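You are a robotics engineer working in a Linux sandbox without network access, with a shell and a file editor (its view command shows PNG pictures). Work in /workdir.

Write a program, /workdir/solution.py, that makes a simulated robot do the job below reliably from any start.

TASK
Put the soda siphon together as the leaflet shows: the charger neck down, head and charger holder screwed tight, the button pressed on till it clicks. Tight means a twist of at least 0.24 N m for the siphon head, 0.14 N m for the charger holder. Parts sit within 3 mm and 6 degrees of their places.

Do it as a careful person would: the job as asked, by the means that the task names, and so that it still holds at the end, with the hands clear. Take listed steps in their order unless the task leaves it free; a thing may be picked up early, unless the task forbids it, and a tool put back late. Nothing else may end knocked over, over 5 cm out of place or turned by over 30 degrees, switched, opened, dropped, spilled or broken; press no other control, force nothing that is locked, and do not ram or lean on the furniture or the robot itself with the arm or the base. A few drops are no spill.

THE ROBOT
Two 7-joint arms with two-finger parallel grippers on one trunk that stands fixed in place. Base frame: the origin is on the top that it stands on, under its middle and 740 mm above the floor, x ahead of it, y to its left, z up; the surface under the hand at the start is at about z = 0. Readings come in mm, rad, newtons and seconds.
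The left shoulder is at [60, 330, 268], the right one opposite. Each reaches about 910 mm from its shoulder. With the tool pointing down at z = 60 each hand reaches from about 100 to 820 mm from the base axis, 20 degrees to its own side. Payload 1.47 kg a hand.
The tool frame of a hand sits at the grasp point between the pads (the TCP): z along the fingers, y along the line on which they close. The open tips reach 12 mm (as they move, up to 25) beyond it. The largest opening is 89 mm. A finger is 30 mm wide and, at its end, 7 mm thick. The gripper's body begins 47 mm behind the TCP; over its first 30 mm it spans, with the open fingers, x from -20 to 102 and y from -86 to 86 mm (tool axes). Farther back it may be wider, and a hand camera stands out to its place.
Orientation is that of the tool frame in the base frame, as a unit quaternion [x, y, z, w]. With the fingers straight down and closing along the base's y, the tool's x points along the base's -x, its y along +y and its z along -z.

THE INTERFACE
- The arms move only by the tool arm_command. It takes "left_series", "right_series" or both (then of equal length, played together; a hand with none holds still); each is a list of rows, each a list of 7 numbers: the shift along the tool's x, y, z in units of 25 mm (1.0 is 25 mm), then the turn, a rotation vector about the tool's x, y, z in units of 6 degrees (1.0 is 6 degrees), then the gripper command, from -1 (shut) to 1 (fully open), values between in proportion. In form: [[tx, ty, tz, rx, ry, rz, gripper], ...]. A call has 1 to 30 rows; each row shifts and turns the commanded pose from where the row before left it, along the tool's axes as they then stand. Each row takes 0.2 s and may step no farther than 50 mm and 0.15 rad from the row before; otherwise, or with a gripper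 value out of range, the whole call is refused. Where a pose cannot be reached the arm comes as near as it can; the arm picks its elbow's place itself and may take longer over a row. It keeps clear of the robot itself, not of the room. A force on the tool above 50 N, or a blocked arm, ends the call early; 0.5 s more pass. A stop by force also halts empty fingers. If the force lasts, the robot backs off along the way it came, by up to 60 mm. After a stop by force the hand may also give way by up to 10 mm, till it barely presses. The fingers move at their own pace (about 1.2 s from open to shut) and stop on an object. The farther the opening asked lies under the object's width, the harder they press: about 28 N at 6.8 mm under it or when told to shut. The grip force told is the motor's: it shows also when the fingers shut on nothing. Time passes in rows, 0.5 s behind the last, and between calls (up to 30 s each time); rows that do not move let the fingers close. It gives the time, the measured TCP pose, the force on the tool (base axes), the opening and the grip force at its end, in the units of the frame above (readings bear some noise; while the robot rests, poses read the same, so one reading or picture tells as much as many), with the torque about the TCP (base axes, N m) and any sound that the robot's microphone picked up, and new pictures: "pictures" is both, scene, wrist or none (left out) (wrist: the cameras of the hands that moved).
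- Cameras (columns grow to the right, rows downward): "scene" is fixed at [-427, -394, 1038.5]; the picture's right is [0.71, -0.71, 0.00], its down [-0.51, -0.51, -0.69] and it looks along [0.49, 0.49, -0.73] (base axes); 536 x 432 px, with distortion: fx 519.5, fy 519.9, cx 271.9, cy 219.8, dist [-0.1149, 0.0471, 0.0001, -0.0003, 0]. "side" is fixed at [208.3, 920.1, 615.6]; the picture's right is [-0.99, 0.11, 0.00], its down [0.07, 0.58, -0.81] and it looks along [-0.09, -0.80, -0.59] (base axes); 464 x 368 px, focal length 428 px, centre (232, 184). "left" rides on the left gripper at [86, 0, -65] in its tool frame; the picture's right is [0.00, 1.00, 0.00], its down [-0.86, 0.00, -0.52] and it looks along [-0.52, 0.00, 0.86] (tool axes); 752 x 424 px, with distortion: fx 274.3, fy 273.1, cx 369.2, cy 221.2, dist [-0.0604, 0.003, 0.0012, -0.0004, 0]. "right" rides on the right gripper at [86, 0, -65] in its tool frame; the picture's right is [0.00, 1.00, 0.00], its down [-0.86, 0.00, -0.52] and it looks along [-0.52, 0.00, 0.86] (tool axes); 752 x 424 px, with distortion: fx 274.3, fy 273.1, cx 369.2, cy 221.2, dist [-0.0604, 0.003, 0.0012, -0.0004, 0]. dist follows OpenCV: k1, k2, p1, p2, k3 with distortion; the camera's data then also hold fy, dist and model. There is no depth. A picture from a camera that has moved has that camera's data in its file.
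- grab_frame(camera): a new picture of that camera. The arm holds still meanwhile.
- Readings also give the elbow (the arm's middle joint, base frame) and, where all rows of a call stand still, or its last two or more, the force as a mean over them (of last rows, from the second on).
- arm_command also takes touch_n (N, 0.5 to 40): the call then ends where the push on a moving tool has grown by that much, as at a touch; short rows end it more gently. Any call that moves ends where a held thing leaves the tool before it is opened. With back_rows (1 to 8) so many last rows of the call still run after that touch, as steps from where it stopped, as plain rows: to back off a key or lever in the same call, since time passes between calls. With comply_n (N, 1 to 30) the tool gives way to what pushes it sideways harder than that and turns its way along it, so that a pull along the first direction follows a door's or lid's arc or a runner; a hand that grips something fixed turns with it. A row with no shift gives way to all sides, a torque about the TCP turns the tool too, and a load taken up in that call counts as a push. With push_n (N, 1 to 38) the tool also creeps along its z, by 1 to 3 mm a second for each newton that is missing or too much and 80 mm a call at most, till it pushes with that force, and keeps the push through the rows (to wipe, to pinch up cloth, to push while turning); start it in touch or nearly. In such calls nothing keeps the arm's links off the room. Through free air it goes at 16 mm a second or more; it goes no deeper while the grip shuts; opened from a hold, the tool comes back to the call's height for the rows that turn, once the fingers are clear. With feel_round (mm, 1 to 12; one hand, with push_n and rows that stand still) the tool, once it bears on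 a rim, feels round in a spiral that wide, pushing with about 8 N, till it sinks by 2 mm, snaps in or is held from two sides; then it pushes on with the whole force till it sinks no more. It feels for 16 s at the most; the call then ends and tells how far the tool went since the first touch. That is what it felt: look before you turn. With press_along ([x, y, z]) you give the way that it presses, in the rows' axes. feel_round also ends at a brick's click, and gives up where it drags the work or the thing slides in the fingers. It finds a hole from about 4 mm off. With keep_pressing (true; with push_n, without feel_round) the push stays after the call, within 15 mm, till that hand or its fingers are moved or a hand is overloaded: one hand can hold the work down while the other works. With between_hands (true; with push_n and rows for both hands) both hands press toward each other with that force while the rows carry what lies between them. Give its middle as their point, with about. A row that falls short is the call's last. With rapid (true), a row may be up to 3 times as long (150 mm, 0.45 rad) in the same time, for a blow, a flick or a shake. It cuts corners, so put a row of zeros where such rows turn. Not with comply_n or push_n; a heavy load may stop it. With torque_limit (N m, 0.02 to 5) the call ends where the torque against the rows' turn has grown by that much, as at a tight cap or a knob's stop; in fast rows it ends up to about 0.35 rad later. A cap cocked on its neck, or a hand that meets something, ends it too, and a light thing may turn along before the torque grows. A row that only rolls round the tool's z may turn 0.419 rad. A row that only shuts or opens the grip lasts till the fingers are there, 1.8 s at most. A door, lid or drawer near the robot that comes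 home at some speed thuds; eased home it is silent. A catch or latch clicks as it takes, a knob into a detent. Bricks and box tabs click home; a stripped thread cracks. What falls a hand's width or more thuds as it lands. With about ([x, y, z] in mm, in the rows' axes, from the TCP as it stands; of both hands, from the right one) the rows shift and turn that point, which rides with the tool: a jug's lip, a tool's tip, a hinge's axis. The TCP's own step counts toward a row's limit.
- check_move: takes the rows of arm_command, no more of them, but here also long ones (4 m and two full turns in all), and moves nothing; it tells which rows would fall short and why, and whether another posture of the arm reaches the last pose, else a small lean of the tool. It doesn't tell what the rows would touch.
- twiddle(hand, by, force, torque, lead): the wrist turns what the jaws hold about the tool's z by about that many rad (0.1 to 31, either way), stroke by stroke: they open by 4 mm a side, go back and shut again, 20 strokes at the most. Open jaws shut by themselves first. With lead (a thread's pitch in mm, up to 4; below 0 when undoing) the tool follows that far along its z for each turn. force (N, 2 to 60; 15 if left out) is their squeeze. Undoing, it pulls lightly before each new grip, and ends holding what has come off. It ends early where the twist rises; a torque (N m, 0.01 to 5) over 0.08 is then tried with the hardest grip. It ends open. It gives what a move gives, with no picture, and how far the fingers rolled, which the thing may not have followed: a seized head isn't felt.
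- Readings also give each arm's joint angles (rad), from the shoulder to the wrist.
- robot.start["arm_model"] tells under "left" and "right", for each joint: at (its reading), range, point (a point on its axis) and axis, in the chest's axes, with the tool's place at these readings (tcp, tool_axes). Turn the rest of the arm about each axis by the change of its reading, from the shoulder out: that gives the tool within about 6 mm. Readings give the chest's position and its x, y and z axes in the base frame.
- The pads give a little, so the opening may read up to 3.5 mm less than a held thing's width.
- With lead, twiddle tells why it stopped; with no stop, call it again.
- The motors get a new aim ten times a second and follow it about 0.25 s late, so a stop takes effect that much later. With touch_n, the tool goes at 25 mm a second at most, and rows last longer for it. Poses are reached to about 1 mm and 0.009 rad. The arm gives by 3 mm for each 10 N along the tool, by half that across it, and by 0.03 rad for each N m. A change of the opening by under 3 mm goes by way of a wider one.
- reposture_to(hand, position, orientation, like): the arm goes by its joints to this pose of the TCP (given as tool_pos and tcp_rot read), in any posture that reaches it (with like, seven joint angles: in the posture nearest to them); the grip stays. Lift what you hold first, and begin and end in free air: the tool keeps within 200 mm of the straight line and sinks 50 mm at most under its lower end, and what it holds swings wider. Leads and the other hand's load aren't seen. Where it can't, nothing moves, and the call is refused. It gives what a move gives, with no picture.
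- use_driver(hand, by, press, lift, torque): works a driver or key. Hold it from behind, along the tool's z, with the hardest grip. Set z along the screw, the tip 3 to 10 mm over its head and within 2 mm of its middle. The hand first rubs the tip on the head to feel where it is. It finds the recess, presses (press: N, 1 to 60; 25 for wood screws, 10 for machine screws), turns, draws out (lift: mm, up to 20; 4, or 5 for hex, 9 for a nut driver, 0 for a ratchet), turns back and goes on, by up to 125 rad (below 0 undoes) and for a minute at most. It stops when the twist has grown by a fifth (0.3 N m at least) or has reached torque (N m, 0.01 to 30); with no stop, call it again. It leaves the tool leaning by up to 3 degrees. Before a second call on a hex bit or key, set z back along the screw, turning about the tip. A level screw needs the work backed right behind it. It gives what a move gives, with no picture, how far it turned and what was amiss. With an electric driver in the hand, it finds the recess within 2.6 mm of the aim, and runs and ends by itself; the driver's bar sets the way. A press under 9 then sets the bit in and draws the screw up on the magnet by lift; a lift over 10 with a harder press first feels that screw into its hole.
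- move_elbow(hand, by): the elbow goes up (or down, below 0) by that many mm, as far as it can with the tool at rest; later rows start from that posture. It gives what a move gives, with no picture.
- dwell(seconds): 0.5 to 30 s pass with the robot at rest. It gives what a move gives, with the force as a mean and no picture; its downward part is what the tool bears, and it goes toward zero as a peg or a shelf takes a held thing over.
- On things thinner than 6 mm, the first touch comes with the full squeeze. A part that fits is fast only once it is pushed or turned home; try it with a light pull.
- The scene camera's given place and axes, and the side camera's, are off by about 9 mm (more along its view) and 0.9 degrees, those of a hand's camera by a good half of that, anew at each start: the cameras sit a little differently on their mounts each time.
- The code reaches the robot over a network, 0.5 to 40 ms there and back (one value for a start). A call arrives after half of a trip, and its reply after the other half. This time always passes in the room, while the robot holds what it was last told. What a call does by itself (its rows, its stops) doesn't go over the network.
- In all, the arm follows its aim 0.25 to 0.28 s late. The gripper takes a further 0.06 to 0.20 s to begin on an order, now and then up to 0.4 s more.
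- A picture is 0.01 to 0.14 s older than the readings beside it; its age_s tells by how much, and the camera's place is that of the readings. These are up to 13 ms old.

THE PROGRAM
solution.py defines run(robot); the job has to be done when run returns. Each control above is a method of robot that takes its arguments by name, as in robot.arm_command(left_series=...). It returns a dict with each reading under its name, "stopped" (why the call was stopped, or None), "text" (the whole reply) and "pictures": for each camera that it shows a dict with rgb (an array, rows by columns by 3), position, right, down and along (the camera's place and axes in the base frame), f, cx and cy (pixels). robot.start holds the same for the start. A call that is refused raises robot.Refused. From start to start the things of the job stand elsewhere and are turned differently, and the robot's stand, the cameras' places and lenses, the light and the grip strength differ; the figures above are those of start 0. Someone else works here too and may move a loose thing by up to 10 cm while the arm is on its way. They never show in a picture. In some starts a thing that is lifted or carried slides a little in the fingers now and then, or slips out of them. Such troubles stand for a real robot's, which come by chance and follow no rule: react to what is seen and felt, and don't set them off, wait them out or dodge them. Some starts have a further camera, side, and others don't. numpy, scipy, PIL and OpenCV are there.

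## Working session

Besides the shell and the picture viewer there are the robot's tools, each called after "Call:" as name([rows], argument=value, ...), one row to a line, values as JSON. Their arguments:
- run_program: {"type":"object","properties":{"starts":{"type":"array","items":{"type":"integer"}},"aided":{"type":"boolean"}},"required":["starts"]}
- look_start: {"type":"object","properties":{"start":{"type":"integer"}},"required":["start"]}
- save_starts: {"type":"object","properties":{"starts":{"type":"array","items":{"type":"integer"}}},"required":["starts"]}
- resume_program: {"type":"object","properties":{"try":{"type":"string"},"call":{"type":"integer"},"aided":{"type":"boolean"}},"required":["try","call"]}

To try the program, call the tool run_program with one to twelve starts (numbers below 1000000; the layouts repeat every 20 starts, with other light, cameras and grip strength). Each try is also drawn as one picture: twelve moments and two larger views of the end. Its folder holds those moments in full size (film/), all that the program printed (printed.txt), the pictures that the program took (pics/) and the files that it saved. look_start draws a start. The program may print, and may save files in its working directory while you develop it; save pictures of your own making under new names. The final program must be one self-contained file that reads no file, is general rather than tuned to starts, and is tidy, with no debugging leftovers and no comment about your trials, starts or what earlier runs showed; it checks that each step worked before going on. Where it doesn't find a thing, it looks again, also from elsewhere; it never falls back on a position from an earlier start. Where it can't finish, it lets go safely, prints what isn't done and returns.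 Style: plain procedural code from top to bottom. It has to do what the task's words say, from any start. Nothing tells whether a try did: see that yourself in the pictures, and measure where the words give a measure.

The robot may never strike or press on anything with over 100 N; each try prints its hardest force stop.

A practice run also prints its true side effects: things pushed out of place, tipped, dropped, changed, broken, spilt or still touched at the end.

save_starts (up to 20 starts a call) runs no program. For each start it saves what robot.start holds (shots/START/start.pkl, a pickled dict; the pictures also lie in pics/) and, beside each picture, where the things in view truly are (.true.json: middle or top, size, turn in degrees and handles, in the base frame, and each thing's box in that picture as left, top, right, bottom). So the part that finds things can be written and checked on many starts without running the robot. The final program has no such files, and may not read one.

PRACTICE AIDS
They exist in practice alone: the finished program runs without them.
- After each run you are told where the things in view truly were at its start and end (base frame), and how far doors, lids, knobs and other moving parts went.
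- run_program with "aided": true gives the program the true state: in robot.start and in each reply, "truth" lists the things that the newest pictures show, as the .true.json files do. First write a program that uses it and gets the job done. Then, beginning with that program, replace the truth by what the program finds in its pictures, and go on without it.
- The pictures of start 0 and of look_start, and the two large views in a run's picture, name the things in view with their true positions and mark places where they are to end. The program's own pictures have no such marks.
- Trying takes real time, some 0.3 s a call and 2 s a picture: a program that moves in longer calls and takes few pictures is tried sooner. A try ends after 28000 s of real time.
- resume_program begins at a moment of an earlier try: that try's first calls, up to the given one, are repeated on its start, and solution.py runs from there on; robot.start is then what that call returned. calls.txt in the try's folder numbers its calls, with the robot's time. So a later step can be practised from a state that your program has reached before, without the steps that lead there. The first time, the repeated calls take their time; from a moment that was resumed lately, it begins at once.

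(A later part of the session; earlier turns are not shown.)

```bash
cd /workdir; cat dev/p7_survey.py dev/p8_plan.py
```

```text
# ---------------------------------------------------------------- looking round

def sight_of(view, points):
    """How well a view shows each point, from 0 to 1."""
    way = points - camera_of(view)[0]
    far = np.linalg.norm(way, axis=1)
    seen = project(view, points)[1] & (robot_depth(view, way / far[:, None]) > far)
    return seen * np.minimum((480 / far) ** 2, 1)


def high_postures(hand, count):
    """Postures, by chance, from which the hand looks down on the table from over all things on it."""
    joints = state['dice'].uniform([-2.0, -0.9, 0, 1.2, -0.45, -0.45, -2.8], [2.5, 0.2, 0, 2.5, 0.45, 0.45, 2.8], (30 * count, 7))
    joints[:, 5] += math.pi - joints[:, 3] - joints[:, 1]
    places, rots = tool_poses(hand, joints)
    chosen = np.flatnonzero((places[:, 2] > 340) & (places[:, 2] < 420) & (rots[:, 2, :] @ [-0.52, 0, 0.86] < -0.72))[:3 * count]
    chosen = chosen[clearance(hand, joints[chosen], WIDEST) > 26][:count]
    return [(joints[i], (places[i], rots[i])) for i in chosen]


def survey(count, near=None):
    """Take so many pictures with the free hands that the table, or its part near a spot, is seen well in several."""
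    points = table_cells(35, 20).reshape(-1, 3) + UP * 20
    if near is None:
        points = points[wall_distance(points) > (200 if state['keep above'] else 0)]
    else:
        points = points[np.argsort(np.linalg.norm(points - near, axis=1))[:110]]
    points = points[room_distance(points) > 15]
    free = [hand for hand in HANDS if state['load'][hand] is None]
    for hand in HANDS if near is None else free:
        park(hand)
    options = [(hand, joints, sight_of(planned_view(hand, joints, tool), points))
               for hand in free for joints, tool in high_postures(hand, 120)]
    wanted, chosen = np.ones(len(points)), []
    for _ in range(min(count, len(options))):
        spent = [hand for hand in HANDS if sum(other == hand for other, _ in chosen) >= 0.6 * count + 0.5]
        gains = [(0.2 if hand in spent else 1.0) * (wanted @ sight) for hand, _, sight in options]
        hand, joints, sight = options.pop(int(np.argmax(gains)))
        wanted *= 1 - 0.55 * sight
        chosen.append((hand, joints))
    views = []
    for hand in free:
        for joints in sorted((joints for other, joints in chosen if other == hand), key=lambda joints: joints[0]):
            if travel(hand, joints):
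                views.append(take_view(hand))
        park(hand)
    return views


def take_stock(start_views):
    """Find the table, how the hand cameras sit, and the things. Till then the arms stay over all of them."""
    find_table(start_views)
    state['keep above'] = LEAFLET_SIZE[2] + 10
    views = [view for view in start_views if view['name'] in HANDS]
    for count in (12, 8, 8):
        views += survey(count)
        spots = calibrate(views[-20:])
        if 'leaflet' not in world and (pose := find_leaflet(views, spots)):
            world['leaflet'] = pose
        if 'leaflet' in world:
            find_standing([name for name in (*MARKS, 'riser tube') if name not in world], views)
        if len(world) == len(SHAPES):
            state['keep above'] = 0.0
            return
    raise Stuck('not found: ' + ', '.join(name for name in SHAPES if name not in world))


def search(name):
    """Look for a thing that has gone: round where it was last, then all over the table."""
    spot, views = state['last seen'][name], []
    for count, near, reach, least in ((5, spot, 260, SHOWS), (12, None, 2000, SHOWS), (10, None, 2000, SHOWS - 0.07)):
        views += survey(count, near)
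        find_part(name, views, spot, reach, least)
        if name in world:
            return
    raise Stuck(f'the {name} is nowhere to be seen')


def look_at(hand, name):
    """Take a close picture of a thing and note how it stands. Returns the picture, and the move from how it stood to that."""
    view, before = take_view(hand), world[name]
    pose, match = fit_pose(name, [view], before, doubts_of(name, before, 4.0))
    log_fit('look', name, pose, match)  #DEV
    if match > SHOWS - 0.06 * (tilt_of(before[1]) > 0.2):
        world[name] = pose
    else:
        state['last seen'][name] = world.pop(name)[0]
        find_part(name, [view], before[0], 130, SHOWS + 0.1)
    if name not in world or np.linalg.norm(middle_of(name, world[name]) - middle_of(name, before)) > 8 or match < SHOWS - 0.06:
        raise Trouble(f'the {name} is not where it was')
    return view, compose(pose, invert(before))


def fit_widely(name, view, guess, doubts, wider):
    """Fit a part close to a guess, or so many times farther off if it clearly matches better there."""
    close, far = [fit_pose(name, [view], guess, np.array(doubts) * np.reshape(scale, (-1, 1))) for scale in (1.0, wider)]
    return far if far[1] > close[1] + 0.06 else close


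def measure_load(view):
    """Find how the held part sits between the fingers: it may have slid along the pads, or swung on them."""
    hand, (name, grip), (place, rot) = view['name'], view['held'], view['tool']
    pose = compose(view['tool'], grip)
    swing = 0.04 * rot[:, 1]
    doubts = [[*(2.0 * rot[:, 0]), 0, 0, 0], [*(2.0 * rot[:, 2]), 0, 0, 0], [*(0.8 * rot[:, 1]), 0, 0, 0],
              [*np.cross(swing, middle_of(name, pose) - place - 18 * rot[:, 2]), *swing], [0, 0, 0, *(0.05 * pose[1][:, 2])]]
    count = 4 + has_spout(name)
    pose, match = fit_widely(name, view, pose, doubts[:count], [3.0, 3.0, 1.0, 3.0, 2.0][:count])
    if name == 'button':
        end_over_end = moved(name, pose, np.concatenate([np.zeros(3), math.pi * rot[:, 1]]))
        pose = end_over_end if evidence_for(name, [view], end_over_end) > evidence_for(name, [view], pose) + 6 else pose
    log_load(name, compose(view['tool'], grip), pose, match, rot)  #DEV
    if match > 0.25:
        state['load'][hand] = name, compose(invert(view['tool']), pose)


# ---------------------------------------------------------------- the parts' measures, and plans for handling them

ORDER = ('level tube', 'riser tube', 'gasket', 'head', 'button', 'charger', 'holder')

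# how near to a part's foot the fingers may come, and its width there
GRASP = {'bottle': (124, 35), 'level tube': (32, 32), 'riser tube': (124, 12), 'gasket': (1, 31),
         'head': (50, 26), 'button': (3, 19), 'charger': (30, 18), 'holder': (38, 36)}
PLAY = 19.0   # by so much the fingers open wider than a part

# in the bottle's frame: where a part's foot comes to rest, its height at the first touch, and how much higher it may be let go
SEAT = {'level tube': ((0, 0, 108), 140, 14), 'riser tube': ((0, 0, 29), 149, 10), 'gasket': ((0, 0, 152), 165, 5),
        'head': ((0, 0, 137.2), 165, 4), 'button': ((41, 0, 174), 183, 2), 'charger': ((0, 0, 174), 198, 6),
        'holder': ((0, 0, 186), 238, 6)}

# height of a screwed part's foot when tight, and of the finger tips over it; the twist that it is given, and the least that will do
THREAD = {'head': (128, 47.5, 0.40, 0.29), 'holder': (174, 38, 0.25, 0.18)}
PITCH = 3.0
SPOUT_ROOM = 1.1   # the angle that the spout keeps from the hand that holds the bottle

YAWS = np.arange(18) * math.pi / 9
GOOD = 20.0        # the rating of a way that needs no better one


def gripping(name, yaw, lean):
    """The tool on an upright part, in the part's frame. A leaning hand takes it near the pads' lower corner."""
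    height, width = GRASP[name]
    rot, aside = tool_down(yaw, lean), np.clip(25 * lean, -10, 10)
    return UP * (height + (15 - abs(aside)) * abs(math.sin(lean))) - rot @ [aside, 0, tip_reach(width)], rot


def pad_corners(tips, rot):
    return tips[..., None, :] + np.array([[-15, 0, 0], [15, 0, 0], [-15, 0, -30], [15, 0, -30]]) @ rot.T


def pinch(name, rot, floor):
    """Where a tool with these axes best takes a part, however it lies, with its pads no nearer to the part's foot than floor.

    Returns the tool's pose and the part's width there, or None."""
    pose = world[name]
    middle = middle_of(name, pose)
    skin = ((skin_of(name, pose) - middle) @ rot).astype(np.float32)
    low, high = skin.min(0), skin.max(0)
    tips = np.mgrid[low[0] - 12:high[0] + 12:2, 0:1, low[2] + 3:high[2] + 20:1.5].reshape(3, -1).T.astype(np.float32)
    corners = pad_corners(middle + tips @ rot.T, rot)
    tips = tips[((corners[..., 2] > 1.5) & ((corners - pose[0]) @ pose[1][:, 2] > floor)).all(1)]
    if not len(tips):
        return None
    outside = np.maximum(np.abs(skin[:, 0] - tips[:, :1]), np.abs(skin[:, 2] - tips[:, 2:] + 15)) - 15
    sides = [side * skin[:, 1] for side in (-1, 1)]
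    reaches = [np.where(outside < 1, side, -99).max(1) for side in sides]
    bearing = np.minimum(*[(np.clip(-outside / 4, 0, 1) * (side > reach[:, None] - 0.5)).sum(1) for side, reach in zip(sides, reaches)])
    best = np.argmax(np.minimum(bearing, 30) - 0.2 * np.linalg.norm(tips - [0, 0, 12], axis=1))
    width = float(reaches[0][best] + reaches[1][best])
    if bearing[best] < 4 or width > WIDEST - 12:
        return None
    return (middle + rot @ (tips[best] + [0, (reaches[1][best] - reaches[0][best]) / 2, -tip_reach(width)]), rot), width


def lean_in(grip):
    """The lean that the hand has when the part in it is upright; above 0 the camera is on the lower side."""
    return math.atan2(-grip[1][0, 2], -grip[1][2, 2])


def fit_to_seat(name, grip, width):
    """Whether a part that is held like this can be put on its seat."""
    corners = (pad_corners(UP * tip_reach(width), np.eye(3)) - grip[0]) @ grip[1][:, 2]
    return abs(grip[1][1, 2]) < 0.1 and -1.65 < lean_in(grip) < 1.35 and corners.min() > GRASP[name][0] - 5


def grips_on(name, lean, anyhow):
    """Groups of tool poses that take a part for its seat, or else anyhow; each with the part's width."""
    pose = world[name]
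    if tilt_of(pose[1]) < 0.1 and not anyhow:
        return [([compose(pose, gripping(name, yaw, lean)) for yaw in YAWS], GRASP[name][1])]
    yaws = math.atan2(pose[1][1, 2], pose[1][0, 2]) + np.arange(4) * math.pi / 2 if abs(pose[1][2, 2]) < 0.98 else YAWS
    rots = [rot for rot in (tool_down(yaw, lean) for yaw in yaws) if anyhow or rot[:, 2] @ pose[1][:, 2] < 0.1]
    grips = filter(None, (pinch(name, rot, -999 if anyhow else GRASP[name][0] - 1) for rot in rots))
    return [([tool], width) for tool, width in grips if anyhow or fit_to_seat(name, compose(invert(tool), pose), width)]


def lifts_clear(name, offsets):
    """Whether a part touches nothing when it is taken from its place by way of these offsets."""
    balls = load_balls(name, world[name])
    along = np.vstack([np.linspace(a, b, 5) for a, b in zip(offsets, offsets[1:])])
    skip = (name, 'bottle' if world[name][0][2] > 20 else 'rack' if name == 'riser tube' else name)
    gaps = (room_distance(balls[:, :3] + along[:, None], skip) - balls[:, 3]).min(1)
    return gaps.min() > min(gaps[-1] - 1, 3)


def grasp_paths(name, tools):
    """Paths from hovering to gripping: from above, or sidelong to a part that stands under something."""
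    above = np.outer((130 if name == 'riser tube' and tilt_of(world[name][1]) < 0.1 else 70, 42, 0), UP)
    paths = [[shifted(tool, by) for by in above] for tool in tools] if lifts_clear(name, above) else []
    for tool in tools if abs(tools[0][1][2, 2]) < 0.98 else ():
        back = -unit(tool[1][:, 2] * [1, 1, 0])
        sidelong = [80 * back + 45 * UP, 50 * back + 6 * UP, 4 * UP, 0 * UP]
        if not lifts_clear(name, above) and lifts_clear(name, sidelong):
            paths.append([shifted(tool, by) for by in sidelong])
    return paths


def seat_of(name):
    """Where a part's foot is to rest, and the height from which on it may touch. The bottle's seat is its site on the table."""
    if name == 'bottle':
        return state['site'], 4.0
    return compose(world['bottle'], standing(*SEAT[name][0]))[0], SEAT[name][1]


def plan_placing(name, hand, grip, waits=(0.0, 0.5, 1.0)):
    """The way of a held part to its seat: by a spot from which the camera sees past it to the seat, then straight down."""
    foot, touch = seat_of(name)
    camera, angle = np.array([86.0, 0.0, -65.0]), 0.3 - 0.2 * lean_in(grip)
    paths = []
    for yaw in YAWS:
        seated = compose(standing(*foot, yaw), invert(grip))
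        over, rot = shifted(seated, UP * (touch + 25 - foot[2])), seated[1]
        ray = rot @ [-math.sin(angle), 0.0, math.cos(angle)]
        far = max((over[0] + rot @ camera - UP * touch)[2] / -ray[2], 125.0)
        paths.append([(foot * [1, 1, 0] + UP * touch - far * ray - rot @ camera, rot), over, seated])
    for wait in waits:
        way = best_way(hand, paths, GRASP[name][1] + PLAY, ('bottle',) * (name != 'bottle'),
                       waiting_posture(other_hand(hand), wait), (name, grip))
        if way:
            return way
    return None


def laying(name, grip, width):
    """The hand's lean, and its height, at which a held part best comes to stand or lie on the table; and how far amiss that is."""
    options = []
    for lean in np.arange(-0.95, 0.46, 0.05):
        rot = tool_down(0.0, lean)
        pose = compose((np.zeros(3), rot), grip)
        balls = load_balls(name, pose)
        height = -min(skin_of(name, pose)[:, 2].min(), (balls[:, 2] - balls[:, 3]).min() + 5)
        fall = max(1.5 - height - pad_corners(rot[:, 2] * tip_reach(width), rot)[:, 2].min(), 0)
        tilt = tilt_of(pose[1])
        amiss = 0.2 + abs(tilt - RESTS[name][0][0]) if tilt > 0.3 or name in ('riser tube', 'charger') else 4 * tilt
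        options.append((amiss + 0.04 * fall + 0.05 * abs(lean), lean, height + fall))
    return min(options)


def plan_grasp(name, anyhow=False, waits=(0.0, 0.5, 1.0)):
    """The way to take a part, with the hand as upright as may be, such that it can be put on its seat, or else laid down better."""
    best, grips = None, {}
    price = 12 if tilt_of(world[name][1]) < 0.1 else 0
    for wait in waits:
        for leans in ((0.0,), (0.25, -0.25), (0.5, -0.5), (0.8, -0.8), (1.05, -1.05)):
            for lean in leans:
                grips[lean] = grips.get(lean) or grips_on(name, lean, anyhow)
                for tools, width in grips[lean]:
                    paths = grasp_paths(name, tools)
                    for hand in HANDS:
                        way = best_way(hand, paths, min(width + PLAY, WIDEST), (name,), waiting_posture(other_hand(hand), wait))
                        if way and (best is None or way['rating'] - price * abs(lean) > best['rating']):
                            rating = min(way['rating'], onward_rating(name, way, width, anyhow)) - price * abs(lean)
                            best = best_of([best, rating > -40 and dict(way, rating=rating, part=width)])
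            if best and price and best['rating'] > GOOD - price * abs(leans[0]) - 4:
                return best
        if best and best['rating'] > 6:
            break
    return best


def onward_rating(name, way, width, anyhow):
    """How well a part that was taken this way can be brought on. A hand that lies flat at the seat sees and aims less well."""
    grip = compose(invert(way['path'][-1]), world[name])
    if anyhow:
        amiss = laying(name, grip, width)[0]
        return GOOD + 10 - 25 * amiss if amiss < 0.9 else -99
    pose = world.pop(name)
    onward = plan_placing(name, way['hand'], grip, (0.0,))
    world[name] = pose
    return onward['rating'] + 5 - 12 * max(abs(lean_in(grip)) - 1.05, 0) if onward else -99


def plan_fetching(name):
    return plan_grasp(name) or plan_grasp(name, anyhow=True)


def free_sites(count, skip=()):
    """Free spots on the table, those that both arms reach best first, and not too close to each other."""
    spots = table_cells(20, 90).reshape(-1, 3)
    room = np.minimum(room_distance(spots + UP * 30, skip), room_distance(spots + UP * 200, skip) - 20)
    room = np.minimum(room, wall_distance(spots) - 60)
    worth = np.minimum(room, 130) - 0.3 * np.linalg.norm(spots - [260, 0, 0], axis=1) - 1e3 * (room < 55)
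    sites = []
    for spot in spots[np.argsort(-worth)[:300]]:
        if all(np.linalg.norm(spot - site) > 60 for site in sites):
            sites.append(spot)
    return sites[:count]


def plan_laying(hand):
    """The way to put the held part down on a free spot, if possible such that it can then be taken for its seat."""
    name, grip = state['load'][hand]
    _, lean, height = laying(name, grip, opening_of(hand))
    ways = []
    for site in free_sites(4):
        for yaw in YAWS[::2]:
            rot = tool_down(yaw, lean)
            tool = site - middle_of(name, compose((np.zeros(3), rot), grip)) * [1, 1, 0] + UP * height, rot
            path = [shifted(tool, UP * up) for up in (70, 14, 0)]
            ways.append(best_way(hand, [path], min(opening_of(hand) + PLAY, WIDEST), (), waiting_posture(other_hand(hand), 0.0), (name, grip)))
    ways = sorted(filter(None, ways), key=lambda way: -min(way['rating'], GOOD))
    for way in ways[:12] if 'bottle' in world else ():
        place, rot = compose(way['path'][-1], grip)
        lying = resting(name, middle_of(name, (place, rot)), *RESTS[name][0], math.atan2(rot[1, 2], rot[0, 2]))
        world[name] = lying if tilt_of(rot) > 0.3 else standing(*place[:2], 0.0, yaw_of(rot))
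        onward = plan_grasp(name, waits=(0.0,))
        del world[name]
        if onward and onward['rating'] > 8:
            return way
    return ways[0] if ways else None


def plan_looking():
    """The way for a free hand to a spot from which its camera looks down on the siphon."""
    top = world['bottle'][0] + UP * max([140] + [place[2] + HEIGHT[name] for name, (place, _) in stack.items()])
    rots = [tool_down(yaw, lean) for yaw in YAWS for lean in (0.0, -0.4)]
    paths = [[(top - rot @ [30, 0, 85], rot)] for rot in rots]
    return best_of(best_way(hand, paths, 60.0, (), waiting_posture(other_hand(hand), 0.0)) for hand in HANDS if not state['load'][hand])


def turning_pose(name, yaw, foot_height):
    """The tool straight on a part that is being screwed on."""
    return world['bottle'][0] + UP * (foot_height + THREAD[name][1] + tip_reach(GRASP[name][1])), tool_down(yaw)


def plan_turning(name, hand):
    """The way to screw a part on from above, in strokes as long as there is room for."""
    best = None
    for stroke in (5.4, 3.6, 1.8):
        paths = [[turning_pose(name, yaw, stack[name][0][2] + 55)]
                 + [turning_pose(name, yaw - angle, THREAD[name][0] + 8) for angle in np.arange(0, stroke + 0.1, 0.9)] for yaw in YAWS]
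        way = best_way(hand, paths, GRASP[name][1] + PLAY, ('bottle',), waiting_posture(other_hand(hand), 0.0))
        best = best_of([best, way and dict(way, stroke=stroke, rating=way['rating'] - 2 * (5.4 - stroke))])
        if best and best['rating'] > GOOD - 5:
            break
    return best


def plan_hold(hand, beside, spout=None):
    """The way for a hand to hold the bottle from the side, away from the spout if its direction is given."""
    paths = []
    for yaw in np.arange(24) * math.pi / 12:
        if spout is None or math.cos(spout - 0.35 - (yaw + math.pi)) < math.cos(SPOUT_ROOM + 0.35):
            paths += [[(world['bottle'][0] + UP * (92 + up) - (8 + back) * heading(yaw), tool_down(yaw, math.pi / 2 - 0.4))
                       for back, up in ((90, 40), (45, 8), (0, 0))]]
    parts = dict(stack)
    stack.clear()
    way = best_way(hand, paths, WIDEST, ('bottle',), beside)
    stack.update(parts)
    return way and dict(way, beside=None)


def plan_screwing(name):
    """The way to screw a part on with that hand which best leaves the other one room to hold the bottle."""
    ways = []
    for hand in HANDS:
        way = plan_turning(name, hand)
        if way:
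            hold = plan_hold(other_hand(hand), way['postures'][1])
            ways.append(dict(way, hold=hold, rating=min(way['rating'], hold['rating'] + 5) if hold else way['rating'] - 30))
    return best_of(ways)


def site_rating(site, to_beat):
    """Go through the rest of the job in thought with the bottle at a site; returns the rating of its hardest step."""
    things, parts, rating = dict(world), dict(stack), np.inf
    world['bottle'] = site, world['bottle'][1]
    for name in ORDER:
        if name in world and tilt_of(world[name][1]) < 0.1:
            way = plan_grasp(name, waits=(0.0,))
            rating = min(rating, way['rating'] if way else 0.0)
            state.setdefault('site log', []).append((name, way and (way['hand'], round(way['rating']))))  #DEV
        world.pop(name, None)
        stack.setdefault(name, standing(*SEAT[name][0]))
        if name in THREAD and name not in state['tight']:
            way = plan_screwing(name)
            rating = min(rating, way['rating'] if way else -50.0)
            state['site log'].append(way and (way['hand'], round(way['rating'])))  #DEV
        if rating <= to_beat:
            break
    stack.clear()
    stack.update(parts)
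    world.update(things)
    return rating


def choose_site():
    """Leave the bottle where it is if the job can be done there; otherwise find it a better site."""
    state['site log'] = []  #DEV
    state['site'], rating = None, site_rating(world['bottle'][0], -np.inf) + 6
    for site in free_sites(5, ('bottle',)):
        if rating > GOOD - 4:
            break
        if (better := site_rating(site, rating)) > rating:
            state['site'], rating = site, better
    log('site', state['site'], rating, state['site log'][:9])  #DEV
```

```bash
cd /workdir; cat dev/p9_job.py
```

```text
# ---------------------------------------------------------------- taking and placing

def holding(name):
    return next((hand for hand in HANDS if state['load'][hand] and state['load'][hand][0] == name), None)


def close_on(hand, name, width):
    """Shut the fingers, and check by their opening that they have the part."""
    wide = state['width'][hand]
    set_fingers(hand, 0.0)
    log('  shut on', name, opening_of(hand), state['now'][hand + '_gripper_force'], np.array(state['now'][hand + '_ft_force']))  #DEV
    if abs(opening_of(hand) - width) > 4.5:
        set_fingers(hand, wide)
        raise Trouble(f'the fingers missed the {name}')


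def draw_back(hand):
    """Lead a hand out the way it came in."""
    poses, state['way back'][hand] = state['way back'][hand], []
    for pose in reversed(poses):
        slide(hand, pose, 12.0)


def fetch(name):
    """Take a part, with a last look from close by, and lift it clear."""
    way = set_out(plan_fetching, name)
    hand, before = way['hand'], world[name]
    move = look_at(hand, name)[1]
    if tilt_of(before[1]) < 0.1:
        move = world[name][0] - before[0], np.eye(3)
    path = [compose(move, pose) for pose in way['path']]
    state['way back'][hand] = path[:1]
    slide(hand, path[1], within=1.5)
    for k in range(2, len(path)):
        state['way back'][hand] = path[:k]
        if feel_toward(hand, path[k], 5.0) and np.linalg.norm(tool_of(hand)[0] - path[-1][0]) > 2:
            raise Trouble(f'the fingers touched something by the {name}')
    close_on(hand, name, way['part'])
    planned, real = [compose(invert(tool), world[name]) for tool in (path[-1], tool_of(hand))]
    state['load'][hand] = name, (real[0] * [1, 0, 1] + planned[0] * [0, 1, 0], real[1])
    del world[name]
    draw_back(hand)


def load_pose(hand):
    return compose(tool_of(hand), state['load'][hand][1])


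def carrying(hand, spot, height):
    """The tool's pose with the held part upright at a height over a spot, turned no more than needed."""
    return compose(standing(*spot[:2], height, yaw_of(load_pose(hand)[1])), invert(state['load'][hand][1]))


def heard(*sounds):
    return any(sound in state['heard'] for sound in sounds)


def lower(hand, name):
    """Lower the held part till it bears on its seat. Where it lands on a rim, try again a little aside."""
    foot, touch = seat_of(name)
    goes_over = {'gasket': 'riser tube', 'head': 'gasket'}.get(name)
    entry = compose(world['bottle'], stack[goes_over])[0] if goes_over else foot
    first = state['dice'].uniform(0, 2 * math.pi)
    for k, radius in enumerate((0.0, 1.3, 1.5, 1.8, 2.3, 2.8)):
        aside = radius * heading(first + 2.4 * k)
        slide(hand, carrying(hand, entry + aside, touch + 5), within=0.5)
        state['heard'] = ''
        if not (feel_toward(hand, carrying(hand, foot + 0.5 * aside, foot[2] - 1.5), 3.0, 2.0 if name == 'button' else 3.5)
                or feel_toward(hand, shifted(tool_of(hand), -6 * UP), 2.0, 1.0)):
            raise Trouble(f'there is nothing under the {name}')
        short = load_pose(hand)[0][2] - foot[2]
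        log('  lowered', name, 'short %.1f' % short, 'aside', (load_pose(hand)[0] - foot)[:2], np.array(state['now'][hand + '_ft_force']), state['heard'])  #DEV
        if press_on(hand) if name == 'button' else name == 'bottle' or short < SEAT[name][2]:
            return
        slide(hand, shifted(tool_of(hand), UP * (touch + 5 - load_pose(hand)[0][2])), 10.0)
    raise Trouble(f'the {name} does not go in')


def press_on(hand):
    """Press the button down, gently enough not to tip the bottle. Returns whether it clicked."""
    if not heard('snap', 'click') and load_pose(hand)[0][2] < SEAT['button'][1] - 3:
        feel_toward(hand, shifted(tool_of(hand), -5 * UP), 7.0, 1.0)
    return heard('snap', 'click')


def let_go(hand):
    """Open the fingers; returns the pose that the part had."""
    pose = load_pose(hand)
    state['last seen'][state['load'][hand][0]], state['load'][hand] = pose[0], None
    set_fingers(hand, min(opening_of(hand) + PLAY, WIDEST))
    return pose


def lay_down(hand):
    """Put the held part down on a free spot."""
    way = set_out(plan_laying, hand)
    state['way back'][hand] = way['path'][:1]
    slide(hand, way['path'][1])
    feel_toward(hand, shifted(way['path'][2], -UP), 2.0, 2.0)
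    let_go(hand)
    draw_back(hand)


def move_bottle(hand):
    """Stand the held bottle on its site."""
    way = set_out(plan_placing, 'bottle', hand, state['load'][hand][1])
    measure_load(take_view(hand))
    state['way back'][hand] = way['path'][1:2]
    slide(hand, way['path'][1])
    lower(hand, 'bottle')
    place, rot = let_go(hand)
    world['bottle'], state['site'] = standing(*place[:2], 0.0, yaw_of(rot)), None
    state['way back'][hand] = [shifted(tool_of(hand), 60 * UP)]
    draw_back(hand)


def put_on(hand):
    """Put the held part on its seat, let go, and see that it sits there."""
    name = state['load'][hand][0]
    way = set_out(plan_placing, name, hand, state['load'][hand][1])
    before = world['bottle'][0]
    measure_load(look_at(hand, 'bottle')[0])
    if not fit_to_seat(name, state['load'][hand][1], opening_of(hand)):
        raise Trouble(f'the {name} sits badly in the fingers')
    path = [shifted(pose, world['bottle'][0] - before) for pose in way['path']]
    state['way back'][hand] = path[:2]
    slide(hand, path[1])
    lower(hand, name)
    rot = let_go(hand)[1]
    if name == 'head':
        world['bottle'] = standing(*world['bottle'][0], yaw_of(rot))
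    stack[name] = standing(*SEAT[name][0])
    draw_back(hand)
    confirm(name, look_at(hand, 'bottle')[0])
    if name == 'button' and heard('pop'):
        world[name] = compose(world['bottle'], stack.pop(name))
        raise Trouble('the button came off again')
    print(f'The {name} is in place.')


# ---------------------------------------------------------------- checking the siphon

def look_down_on_bottle():
    hand = set_out(plan_looking)['hand']
    return look_at(hand, 'bottle')[0]


def measure_seated(name, view):
    """Where a part's foot is in the bottle's frame, if it shows at or over its seat; otherwise None."""
    noted = stack.pop(name)
    doubts = level_doubts(1.0) + [[0, 0, 3.0, 0, 0, 0]]
    pose, match = fit_widely(name, view, compose(world['bottle'], noted), doubts, [2.0, 2.0, 4.0])
    log_fit('seated', name, pose, match)  #DEV
    stack[name] = noted
    return compose(invert(world['bottle']), pose)[0] if match > 0.3 else None


def is_seated(name, foot):
    """Whether a part with its foot here sits on its seat, or on its thread."""
    lowest, highest = THREAD.get(name, SEAT[name][0][2:])[0], SEAT[name][0][2]
    return foot is not None and np.linalg.norm((foot - SEAT[name][0])[:2]) < 4 and lowest - 6 < foot[2] < highest + 4


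def confirm(name, view=None):
    """See that a part sits on its seat, if need be with a second look. One that does not is taken off the stack."""
    foot = view and measure_seated(name, view)
    if not is_seated(name, foot):
        foot = measure_seated(name, look_down_on_bottle())
    if not is_seated(name, foot):
        rot = stack.pop(name)[1]
        if foot is not None:
            world[name] = compose(world['bottle'], (foot, rot))
        raise Trouble(f'the {name} is not on its seat')
    if name in ('riser tube', 'gasket'):
        stack[name] = standing(*foot[:2], SEAT[name][0][2])
    return foot


def recover(name):
    """Find a thing that has gone. A part that was lost over the bottle may have fallen into place."""
    spot = state['last seen'][name]
    if name not in ('bottle', 'button') and spot[2] > 20 and np.linalg.norm((spot - world['bottle'][0])[:2]) < 20:
        for hand in HANDS:
            park(hand)
        state['last seen'][name], stack[name] = spot * [1, 1, 0], standing(*SEAT[name][0])
        confirm(name)
    else:
        search(name)
    if name == 'bottle' and 'head' not in stack:
        choose_site()


# ---------------------------------------------------------------- screwing

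def grip_for_turning(hand, name, yaw, higher=5.0):
    slide(hand, turning_pose(name, yaw, stack[name][0][2] + higher), 10.0, within=1.2)
    close_on(hand, name, GRASP[name][1])


def turn(hand, name, angle, step, **options):
    """Roll the gripped part on by an angle, or till the twist rises. Returns how far it went, and whether it was stopped."""
    before = yaw_of(tool_of(hand)[1])
    stopped = play(hand, roll_rows(hand, angle, step) + still_rows(hand, 3 * (step < 0.05)), **options)
    place, rot = tool_of(hand)
    if opening_of(hand) < GRASP[name][1] - 6 or np.linalg.norm((place - world['bottle'][0])[:2]) > 8:
        raise Trouble(f'the fingers lost the {name}')
    world['bottle'] = place * [1, 1, 0], world['bottle'][1]
    turned = (before - yaw_of(rot) + 0.3) % (2 * math.pi) - 0.3
    log('  turned %.2f of %.2f' % (turned, angle), 'z %.1f' % place[2], np.array(state['now'][hand + '_ft_force']), 'T', state['now'][hand + '_wrist_torque'][2])  #DEV
    return turned, bool(stopped)


def ease_off(hand, name):
    """Take the push off, then open the fingers."""
    push = max(state['now'][hand + '_ft_force'][2], 0.0)
    play(hand, [[0.0, 0.0, -0.4 * push / 25, 0.0, 0.0, 0.0, -1.0]])
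    set_fingers(hand, GRASP[name][1] + PLAY - 4)


def roll_back(hand, name, yaw, angle):
    """Roll the open fingers back, clear of what is under them."""
    slide(hand, turning_pose(name, yaw - angle, stack[name][0][2] + 5), within=2.0)
    if play(hand, roll_rows(hand, -angle, 0.35)):
        raise Trouble(f'the {hand} hand was stopped on its way')


def look_from_above(hand, name, yaw):
    """Rise off a part that is being turned, and find anew where the siphon stands, where its spout points and how high the part is."""
    slide(hand, turning_pose(name, yaw, stack[name][0][2] + 60))
    set_fingers(hand, GRASP[name][1] + PLAY + 16)
    view = take_view(hand)
    pose, match = fit_standing('bottle', [view], world['bottle'][0], 3.0)
    log_fit('above', 'bottle', pose, match)  #DEV
    if match < SHOWS:
        state['last seen']['bottle'] = world.pop('bottle')[0]
        raise Trouble('the bottle is not where it was')
    world['bottle'] = pose
    foot = measure_seated(name, view)
    if not is_seated(name, foot):
        confirm(name)
        raise Trouble(f'the {name} did not show well')
    stack[name] = standing(0, 0, np.clip(foot[2], THREAD[name][0], SEAT[name][0][2]))
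    set_fingers(hand, GRASP[name][1] + PLAY - 4)


def run_down(hand, name, yaw, stroke):
    """Screw a part down, stroke by stroke, till it sits. A light push keeps the bottle from turning along."""
    seat = THREAD[name][0]
    to_go = (stack[name][0][2] - seat) / PITCH * 2 * math.pi
    for _ in range(round(1.5 * to_go / stroke) + 3):
        grip_for_turning(hand, name, yaw)
        play(hand, still_rows(hand, 3), push_n=11)
        turned, stopped = turn(hand, name, stroke, 0.25, push_n=11, torque_limit=0.11)
        to_go -= 0.9 * turned
        stack[name] = standing(0, 0, seat + max(to_go, 0) * PITCH / (2 * math.pi))
        ease_off(hand, name)
        roll_back(hand, name, yaw, turned)
        if to_go < (5 if stopped else -5):
            return


def spin_spout_from(hand, name, yaw, side, stroke):
    """Turn the whole siphon on the table till a hand that comes from a side has room under the spout."""
    for _ in range(3):
        past = (side - yaw_of(world['bottle'][1])) % (2 * math.pi)
        if SPOUT_ROOM < past < 2 * math.pi - SPOUT_ROOM - 0.7:
            return
        grip_for_turning(hand, name, yaw)
        turned = turn(hand, name, min((2.4 - past) % (2 * math.pi), stroke), 0.2)[0]
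        ease_off(hand, name)
        roll_back(hand, name, yaw, turned)
        look_from_above(hand, name, yaw)


def hold_bottle(hand, beside):
    way = set_out(plan_hold, hand, beside, yaw_of(world['bottle'][1]))
    state['way back'][hand] = way['path'][:1]
    slide(hand, way['path'][1], within=1.5)
    state['way back'][hand] = way['path'][:2]
    if feel_toward(hand, way['path'][2], 6.0, 5.0):
        raise Trouble('the fingers touched something by the bottle')
    close_on(hand, 'bottle', 59.5)


def tighten(hand, name, push):
    """Turn the part on in small steps till the wrist reads the twist that it is to have. Returns the twist that it bore."""
    wanted, twists = THREAD[name][2], []
    play(hand, still_rows(hand, 5), push_n=push)
    for _ in range(24):
        step = 0.0 if twists and twists[-1] > wanted - 0.02 else 0.05
        turn(hand, name, step, 0.025, push_n=push)
        twists.append(abs(state['now'][hand + '_wrist_torque'][2]))
        if len(twists) > 2 and np.mean(twists[-3:]) > wanted - 0.03:
            break
    return max(np.convolve(twists, np.ones(3) / 3))


def screw_tight(name):
    """Screw a part down and tighten it, with the other hand on the bottle or else pressing it hard on the table."""
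    way = set_out(plan_screwing, name)
    hand, helper, yaw = way['hand'], other_hand(way['hand']), yaw_of(-way['path'][0][1])
    state['way back'][hand] = way['path'][:1]
    look_from_above(hand, name, yaw)
    for _ in range(3):
        run_down(hand, name, yaw, way['stroke'])
        look_from_above(hand, name, yaw)
        if stack[name][0][2] < THREAD[name][0] + 2.5:
            break
    else:
        raise Trouble(f'the {name} does not screw down')
    stack[name] = standing(0, 0, THREAD[name][0])
    if way['hold']:
        spin_spout_from(hand, name, yaw, yaw_of(way['hold']['path'][-1][1]), way['stroke'])
        hold_bottle(helper, way['postures'][1])
        look_from_above(hand, name, yaw)
    grip_for_turning(hand, name, yaw, 0.0)
    twist = tighten(hand, name, {'head': 25, 'holder': 6}[name] if way['hold'] else {'head': 36, 'holder': 20}[name])
    ease_off(hand, name)
    slide(hand, shifted(tool_of(hand), 45 * UP))
    set_fingers(helper, WIDEST)
    draw_back(helper)
    look_from_above(hand, name, yaw)
    state['way back'][hand] = []
    if twist < THREAD[name][3]:
        raise Trouble(f'the {name} did not come tight')
    stack[name] = standing(0, 0, THREAD[name][0])
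    state['tight'].append(name)
    print(f'The {name} is screwed on with {twist:.2f} N m.')


# ---------------------------------------------------------------- the job

def is_done(name):
    return name in stack and (name not in THREAD or name in state['tight'])


def do_next_step(name):
    """Do what is due next for a part, or first for the bottle if that is not standing where it should."""
    if holding('bottle') or 'bottle' not in world or tilt_of(world['bottle'][1]) > 0.1 or state['site'] is not None:
        name = 'bottle'
    hand = holding(name)
    if name in stack:
        screw_tight(name)
    elif not hand:
        (fetch if name in world else recover)(name)
    elif not (fit_to_seat(*state['load'][hand], opening_of(hand)) and (state['tried'] or plan_placing(name, hand, state['load'][hand][1]))):
        lay_down(hand)
    else:
        (move_bottle if name == 'bottle' else put_on)(hand)


def get_clear():
    """After a trouble: open the empty hands and lead both out the way they came in."""
    for hand in HANDS:
        try:
            if state['load'][hand] is None and state['width'][hand] == 0:
                push = np.clip(state['now'][hand + '_ft_force'][2], 0, 40)
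                slide(hand, shifted(tool_of(hand), 0.4 * push * UP))
                set_fingers(hand, min(max(opening_of(hand), 26) + PLAY, WIDEST))
            draw_back(hand)
        except Trouble as trouble:
            print(f'While drawing back, {trouble}.')


def assemble(name):
    """Work on a part, step by step and through troubles, till it is done."""
    for _ in range(30):
        if is_done(name):
            return
        try:
            do_next_step(name)
            state['tried'].clear()
        except Trouble as trouble:
            print(f'Trouble: {trouble}.')
            log('^')  #DEV
            get_clear()
    raise Stuck(f'too much went wrong with the {name}')


def check_button():
    """See that the button is still on after the turning, and press it on again if not."""
    try:
        confirm('button')
    except Trouble as trouble:
        print(f'Trouble: {trouble}.')
        assemble('button')


def finish():
    """Put down what is still held, and draw both arms up."""
    for hand in HANDS:
        try:
            if state['load'][hand]:
                lay_down(hand)
            park(hand)
        except Trouble as trouble:
            print(f'At the end, {trouble}.')


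def run(robot):
    for known in (state, world, stack):
        known.clear()
    state.update({'robot': robot, 'now': robot.start, 'dice': np.random.default_rng(0), 'mount': {}, 'heard': '',
                  'width': dict.fromkeys(HANDS, WIDEST), 'load': dict.fromkeys(HANDS), 'last seen': {}, 'tried': [], 'tight': [],
                  'trail': {hand: [] for hand in HANDS}, 'way back': {hand: [] for hand in HANDS}})
    views = [make_view(name, picture) for name, picture in robot.start['pictures'].items()]
    [keep_view(view, robot.start) for view in views]  #DEV
    try:
        take_stock(views)
        choose_site()
        for name in ORDER:
            assemble(name)
        check_button()
        print('The siphon is assembled.')
    except Stuck as reason:
        print(f'Stopped, because {reason}. Not done: ' + ', '.join(name for name in ORDER if not is_done(name)) + '.')
    finish()
```

```bash
cd /workdir; cat dev/devlog.py; cat dev/off.py; cat /tmp/ed.py; cat /tmp/t47.py; cat /tmp/t45.py; cat /tmp/t57.py; cat dev/x_drop.py
```

```text
import pickle, time
np.set_printoptions(precision=2, suppress=True, linewidth=200)
def log(*a):
    print('[%.0f]' % state['now']['time_s'], *a)
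def log_call(hand):
    now = state['now']
    extra = [l for l in now['text'].split('\n') if l and not l.startswith(('time_s', 'left_', 'right_', 'chest', 'left joints', 'right joints', 'stops so far', 'hardest press', 'stopped', 'The force', 'truth'))]
    if now['stopped'] or extra or state.get('verbose'):
        log('  call', hand, np.array(now[hand + '_tool_pos']), 'F', np.array(now[hand + '_ft_force']), 'Tz', now[hand + '_wrist_torque'][2], 'w', now[hand + '_opening'], now[hand + '_gripper_force'], (now['stopped'] or '')[:90], str(extra or '')[:200])
def log_posture(hand, like):
    if np.abs(like - joints_of(hand)).max() > 0.3:
        log('  POSTURE differs', like, joints_of(hand))
def true_off(name, pose):
    t = state.get('fresh', {}).get(name)
    if t is None: return ''
    return 'off truth %s' % (pose[0] - t[0]) + (' yaw %.0f' % math.degrees((yaw_of(pose[1]) - yaw_of(t[1]) + math.pi) % (2 * math.pi) - math.pi) if name == 'head' else '') + ' true tilt %s' % state['tilts'].get(name)
def log_found(name, match):
    t = state.get('truth', {}).get(name)
    log('found', name, world[name][0], '%.2f' % match, '' if t is None else 'off %s' % (world[name][0] - t[0]))
def log_fit(what, name, pose, match):
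    log(' ', what, name, pose[0], '%.2f' % match, true_off(name, pose), 'head ' + true_off('head', compose(pose, stack['head'])) if name == 'bottle' and 'head' in stack else '')
def log_load(name, before, pose, match, rot):
    log('  load', name, 'slid', (pose[0] - before[0]) @ rot, 'swung %.1f' % np.degrees(turn_of(pose[1] @ before[1].T) @ rot[:, 1]), '%.2f' % match, true_off(name, pose), '| before', true_off(name, before))
LONG = {'bottle': 'siphon bottle', 'level tube': 'level tube', 'riser tube': 'riser tube', 'gasket': 'gasket ring', 'head': 'siphon head', 'button': 'push button', 'charger': 'gas charger', 'holder': 'charger holder', 'rack': 'tube holder', 'leaflet': 'soda siphon leaflet'}
def true_world(truth):
    out = {}
    for t in truth or []:
        for short, long in LONG.items():
            if t['name'] == long:
                yaw = math.radians(t['yaw']); c = np.array(t['centre'], float)
                if short == 'head': c = c - 27.5 * heading(yaw)
                out[short] = standing(c[0], c[1], t['foot_top_z'][0], yaw)
    return out
def dump(cam, name):
    r = state['robot'].grab_frame(camera=cam)
    d = {k: v for k, v in state['now'].items() if k not in ('pictures', 'text', 'truth')}
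    d['pic'] = r['pictures'][cam]; d['cam'] = cam; d['truth'] = r.get('truth')
    pickle.dump(d, open(name + '.pkl', 'wb'))
    return d
def show(d, *names):
    for t in d.get('truth') or []:
        if any(n in t['name'] for n in names): log('   truth', t['name'], t['centre'], t['yaw'], t['tilt'], t['foot_top_z'])
def begin0(robot):
    state.update(robot=robot, now=robot.start, width={h: WIDEST for h in HANDS}, load={h: None for h in HANDS}, dice=np.random.default_rng(0), mount={}, trail={h: [] for h in HANDS}, heard=''); state.update({'keep above': 0.0, 'tried': [], 'tight': [], 'site': None, 'last seen': {}, 'way back': {h: [] for h in HANDS}})
def keep_view(view, reply={}):
    state['fresh'] = true_world(reply.get('truth')); state['truth'] = {**state.get('truth', {}), **state['fresh']}
    state['tilts'] = {k: t['tilt'] for k, v in LONG.items() for t in reply.get('truth') or [] if t['name'] == v}
    state['nview'] = state.get('nview', 0) + 1
    if state.get('save', True):
        pickle.dump({k: v for k, v in view.items()} | {'n': state['nview'], 't': state['now']['time_s'], 'mounts': dict(state['mount']), 'world': dict(world), 'stack': dict(stack), 'load': dict(state['load']), 'tag': state.get('tag'), 'truth': dict(state['truth']), 'raw truth': reply.get('truth')}, open('view%03d.pkl' % state['nview'], 'wb'))
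import sys,glob,os,pickle,json
sys.path.insert(0,'/workdir/dev')
import viz
from viz import tile,big
_src=''.join(open(f).read() for f in sorted(glob.glob('/workdir/dev/p[0-9]*.py')))+open('/workdir/dev/devlog.py').read()
open('/tmp/all_src.py','w').write(_src)
exec(compile(_src,'/tmp/all_src.py','exec'))
def fresh(st):
    class R: start=st
    state.clear();world.clear(); stack.clear();begin0(R)
def old_view(f):
    d=pickle.load(open(f,'rb'));state['now']=d;v=make_view(d['cam'],d['pic']);v['file']=os.path.basename(f);return v
def bgr(v): return np.ascontiguousarray(v['rgb'][:,:,::-1])
exec(open('/workdir/dev/mock.py').read())
def load_views(run):
    V=[pickle.load(open(f,'rb')) for f in sorted(glob.glob(f'/workdir/runs/{run}/view*.pkl'))]
    for v in V: v.setdefault('held',None)
    return V
def set_joints(v):
    state['now']=dict(state['now'])
    for h in HANDS: state['now'][h+'_joint angles']=list(v['joints'][h]); state['now'][h+'_opening']=v['openings'][h]
def layout(s):
    st=viz.start(s); state.clear(); world.clear(); stack.clear(); begin0(Mock(st)); state['save']=False
    vs=[make_view(n,p) for n,p in st['pictures'].items()]
    state['table']=pickle.load(open('/workdir/dev/tabs.pkl','rb'))[s%20]
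    W=true_world(list(viz.things(s%20+20).values())); W.update(true_world(list(viz.things(s%20).values())))
    W.setdefault('rack',(W['riser tube'][0]*[1,1,0],W['riser tube'][1]))
    W.setdefault('leaflet',standing(480,40,0,math.radians(-150)))
    world.update(W)
def load_run(run, quiet=True):
    s=int(run.split('start')[1]); V=load_views(run)
    st=viz.start(s) if s<40 else viz.start(s%20)
    state.clear(); world.clear(); stack.clear(); begin0(Mock(st)); state['save']=False
    for v in V:
        if v['name'] in HANDS: state.setdefault(v['name']+' view',v)
    c=f'/tmp/cal_{run}.pkl'
    if os.path.exists(c): state['mount'],state['points'],state['table']=pickle.load(open(c,'rb'))
    else:
        S=[v for v in V if v['tag'] in ('start','survey')]; find_table(S[:4])
        state['points']=calibrate([v for v in S if v['name'] in HANDS]); pickle.dump((state['mount'],state['points'],state['table']),open(c,'wb'))
    T={}
    for v in V[::-1]: T.update(v['truth'])
    if 'riser tube' in T: T.setdefault('rack',(T['riser tube'][0]*[1,1,0],T['riser tube'][1]))
    return V,T
def draw_fit(v,name,pose,k=4,size=110):
    e=outline(v,name,pose); c=project(v,middle_of(name,pose))[0]
    x0,y0=int(c[0])-size//2,int(c[1])-size//2
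    im=cv2.warpAffine(bgr(v),np.array([[k,0,(-x0+.5)*k-.5],[0,k,(-y0+.5)*k-.5]]),(size*k,size*k),flags=cv2.INTER_CUBIC)
    if e:
        m=edge_match(e,e['pixels'],0.7)
        for p,q in zip(e['pixels'],m): cv2.circle(im,(int(((p[0]-x0+.5)*k-.5)*16),int(((p[1]-y0+.5)*k-.5)*16)),16,(0,255,0) if q>.4 else (255,255,0) if q>.1 else (255,0,255),-1,cv2.LINE_AA,4)
    return im
def at_view(run,n):
    v=pickle.load(open(f'/workdir/runs/{run}/view{n:03d}.pkl','rb'))
    s=int(run.split('start')[1]); layout(s%20)
    world.clear(); world.update(v['world']); stack.update(v['stack']); state['mount']=v['mounts']; state['load']=v['load']; set_joints(v)
    return v
def crop(v,c,size,k):
    x0,y0=int(c[0])-size[0]//2,int(c[1])-size[1]//2
    return cv2.warpAffine(bgr(v),np.array([[k,0,(-x0+.5)*k-.5],[0,k,(-y0+.5)*k-.5]]),(size[0]*k,size[1]*k),flags=cv2.INTER_CUBIC)
def sub(p,a,b,n=1):
    p='/workdir/dev/'+p; s=open(p).read(); assert s.count(a)==n,(p,a,s.count(a)); open(p,'w').write(s.replace(a,b))
def between(p,a,b,new):
    p='/workdir/dev/'+p; s=open(p).read(); assert s.count(a)==1,(p,a,s.count(a)); i=s.index(a); j=s.index(b,i+1) if b else len(s); open(p,'w').write(s[:i]+new+s[j:])
import sys; sys.path.insert(0,'/workdir/dev')
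exec(open('/workdir/dev/off.py').read())
log=lambda *a:None
rng=np.random.default_rng(int(sys.argv[1])); t00=time.time()
while time.time()-t00<float(sys.argv[2]):
    s=int(rng.integers(20)); layout(s); k=int(rng.integers(7)); name=ORDER[k]
    if s==19 or any(n not in world for n in ORDER): continue
    for h in HANDS: state['robot'].put(h,park_postures(h)[0]); state['now']=state['robot'].now
    for n in ORDER[:k]: del world[n]; stack[n]=standing(*SEAT[n][0])
    o=world.pop(name)[0]
    for _ in range(100):
        spot=(o+rng.uniform(0,1)*(world['bottle'][0]-o))*[1,1,0]+np.r_[rng.normal(size=2)*55,0]
        rest=RESTS[name][rng.integers(len(RESTS[name]))]
        if name=='gasket' and rng.uniform()<.8: rest=(0.,0.)
        pose=resting(name,spot,*rest,rng.uniform(0,6.3)); b=load_balls(name,pose)
        gap=(room_distance(b[:,:3])-b[:,3]).min()
        if gap>0 and on_table(spot,20): break
    world[name]=pose; t0=time.time(); way=plan_grasp(name); kind='direct'
    if not way: way=plan_grasp(name,True); kind='ANYHOW'
    t1=time.time(); extra=''
    if way:
        grip=compose(invert(way['path'][-1]),pose); h=way['hand']
        extra='%s r%.0f w%.0f world %.2f rel %.2f'%(h[0],way['rating'],way['part'],lean_in((0,way['path'][-1][1].T)),lean_in(grip))
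        if kind=='ANYHOW':
            del world[name]; state['load'][h]=name,grip; state['now']=dict(state['now']); state['now'][h+'_opening']=way['part']
            w=plan_laying(h); extra+=' laying %s -> %s tilt %.2f %.0fs'%(np.round(laying(name,grip,way['part']),2),w and round(w['rating']),tilt_of(compose(w['path'][-1],grip)[1]) if w else 9,time.time()-t1)
    print(s,name[:5],'t%.1f'%rest[0],spot[:2].round(),'gap %.0f'%gap,kind if way else 'NONE',extra,'%.0fs'%(t1-t0),flush=True)
exec(open('/tmp/t35.py').read().split("if __name__")[0])
log_found=lambda *a:None
names=sys.argv[2].split(',') if len(sys.argv)>2 else ['level tube','riser tube','gasket','charger','head','button','holder']
def centre(name,pose):
    k=skin_of(name,pose); return (k.min(0)+k.max(0))/2
for i in map(int,sys.argv[1]):
  run=R[i]; V=load_views(run); T=last_truth(V); layout(int(run[-2:])%20); state['mount']=V[-1]['mounts']
  W={k:v for k,v in V[-1]['world'].items() if k in('leaflet','rack','bottle')}
  vs=[v for v in V if v['tag']=='dropped']
  for name in names:
    if name not in T: continue
    world.clear(); world.update(W); c=np.array(T[name]['centre'])
    near=c+[60,-40,0]
    use=sorted(vs,key=lambda v:-sight_of(v,c[None])[0])[:4]
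    t0=time.time(); find_part(name,use,near,250)
    F=sorted([(round(m,2),round(np.linalg.norm(centre(name,p)-c)),round(np.degrees(np.arccos(p[1][2,2].clip(-1,1)))),round(evidence_for(name,nearest_views(use,middle_of(name,p),4),p))) for p,m in state['fits']],reverse=True)
    good=[f for f in F if f[1]<15][:3]; bad=[f for f in F if f[1]>=15][:1]
    print(run[-2:],name[:5],'t',T[name]['tilt'],'FOUND %s t%.0f'%((centre(name,world[name])-c).round(0),np.degrees(np.arccos(world[name][1][2,2].clip(-1,1)))) if name in world else 'none','%.0fs'%(time.time()-t0),str(good).replace('np.float64',''),'bad',str(bad).replace('np.float64',''),flush=True)
import sys; sys.path.insert(0,'/workdir/dev')
exec(open('/workdir/dev/off.py').read())
ims=[]
for run in ('026_start35','026_start37','026_start33','026_start22'):
    for f in sorted(glob.glob(f'/workdir/runs/{run}/view*.pkl')):
        v=pickle.load(open(f,'rb'))
        if v.get('held') and v['held'][0]=='button':
            v=at_view(run,v['n']); pose=compose(v['tool'],v['held'][1]); rot=v['tool'][1]
            fl=moved('button',pose,np.concatenate([np.zeros(3), math.pi * rot[:, 1]]))
            print(run,v['n'],evidence_for('button',[v],pose),evidence_for('button',[v],fl))
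            c=project(v,middle_of('button',pose))[0]
            ims+= [np.vstack([crop(v,c,(110,110),4),draw_fit(v,'button',pose),draw_fit(v,'button',fl)])]; break
cv2.imwrite('/workdir/v/a.png',np.hstack(ims))

def run(robot):
    for known in (state, world, stack):
        known.clear()
    state.update({'robot': robot, 'now': robot.start, 'dice': np.random.default_rng(0), 'mount': {}, 'heard': '',
                  'width': dict.fromkeys(HANDS, WIDEST), 'load': dict.fromkeys(HANDS), 'last seen': {}, 'dead ends': [],
                  'trail': {hand: [] for hand in HANDS}, 'way back': {hand: [] for hand in HANDS}})
    views = [make_view(name, picture) for name, picture in robot.start['pictures'].items()]
    [keep_view(view, robot.start) for view in views]
    take_stock(views)
    dice = np.random.default_rng(int(abs(world['bottle'][0][0]) * 10))
    used = []
    for name in ('head', 'holder', 'riser tube', 'charger', 'level tube', 'button', 'gasket'):
        try:
            hand = fetch(name)
            spots = table_cells(20, 130).reshape(-1, 3)
            spots = spots[(room_distance(spots + UP * 30) > 100) & (room_distance(spots + UP * 200) > 100) & (np.linalg.norm(spots - [250, 0, 0], axis=1) < 520)]
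            for spot in dice.permutation(spots)[:40]:
                if any(np.linalg.norm(spot - u) < 110 for u in used): continue
                h, d = dice.uniform(70, 200), heading(dice.uniform(0, 6.3))
                paths = [[shifted(compose(standing(*spot[:2], h, yaw), invert(state['load'][hand][1])), k * d) for k in (-50, 30)] for yaw in YAWS]
                way = best_way(hand, paths, GRASP[name][2], (), None, state['load'][hand])
                if way and way['rating'] > 15 and travel(hand, way['postures'][0]): break
            used.append(spot)
            state['load'][hand] = None
            rows = rows_to(hand, way['path'][1], 20)
            for r in rows[1:]: r[6] = 1.0
            state['width'][hand] = WIDEST
            play(hand, rows + still_rows(hand, 12))
            r = robot.grab_frame(camera='scene')
            log('dropped', name, spot, 'h %.0f' % h, [(t['centre'], t['tilt'], t['yaw'], t['foot_top_z']) for t in r['truth'] if t['name'] == LONG[name]])
        except Trouble as trouble:
            print('Trouble', trouble); get_clear()
    state['tag'] = 'dropped'
    survey(14)
    for spot in used[:4]:
        state['tag'] = 'near'
        survey(3, spot)
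```

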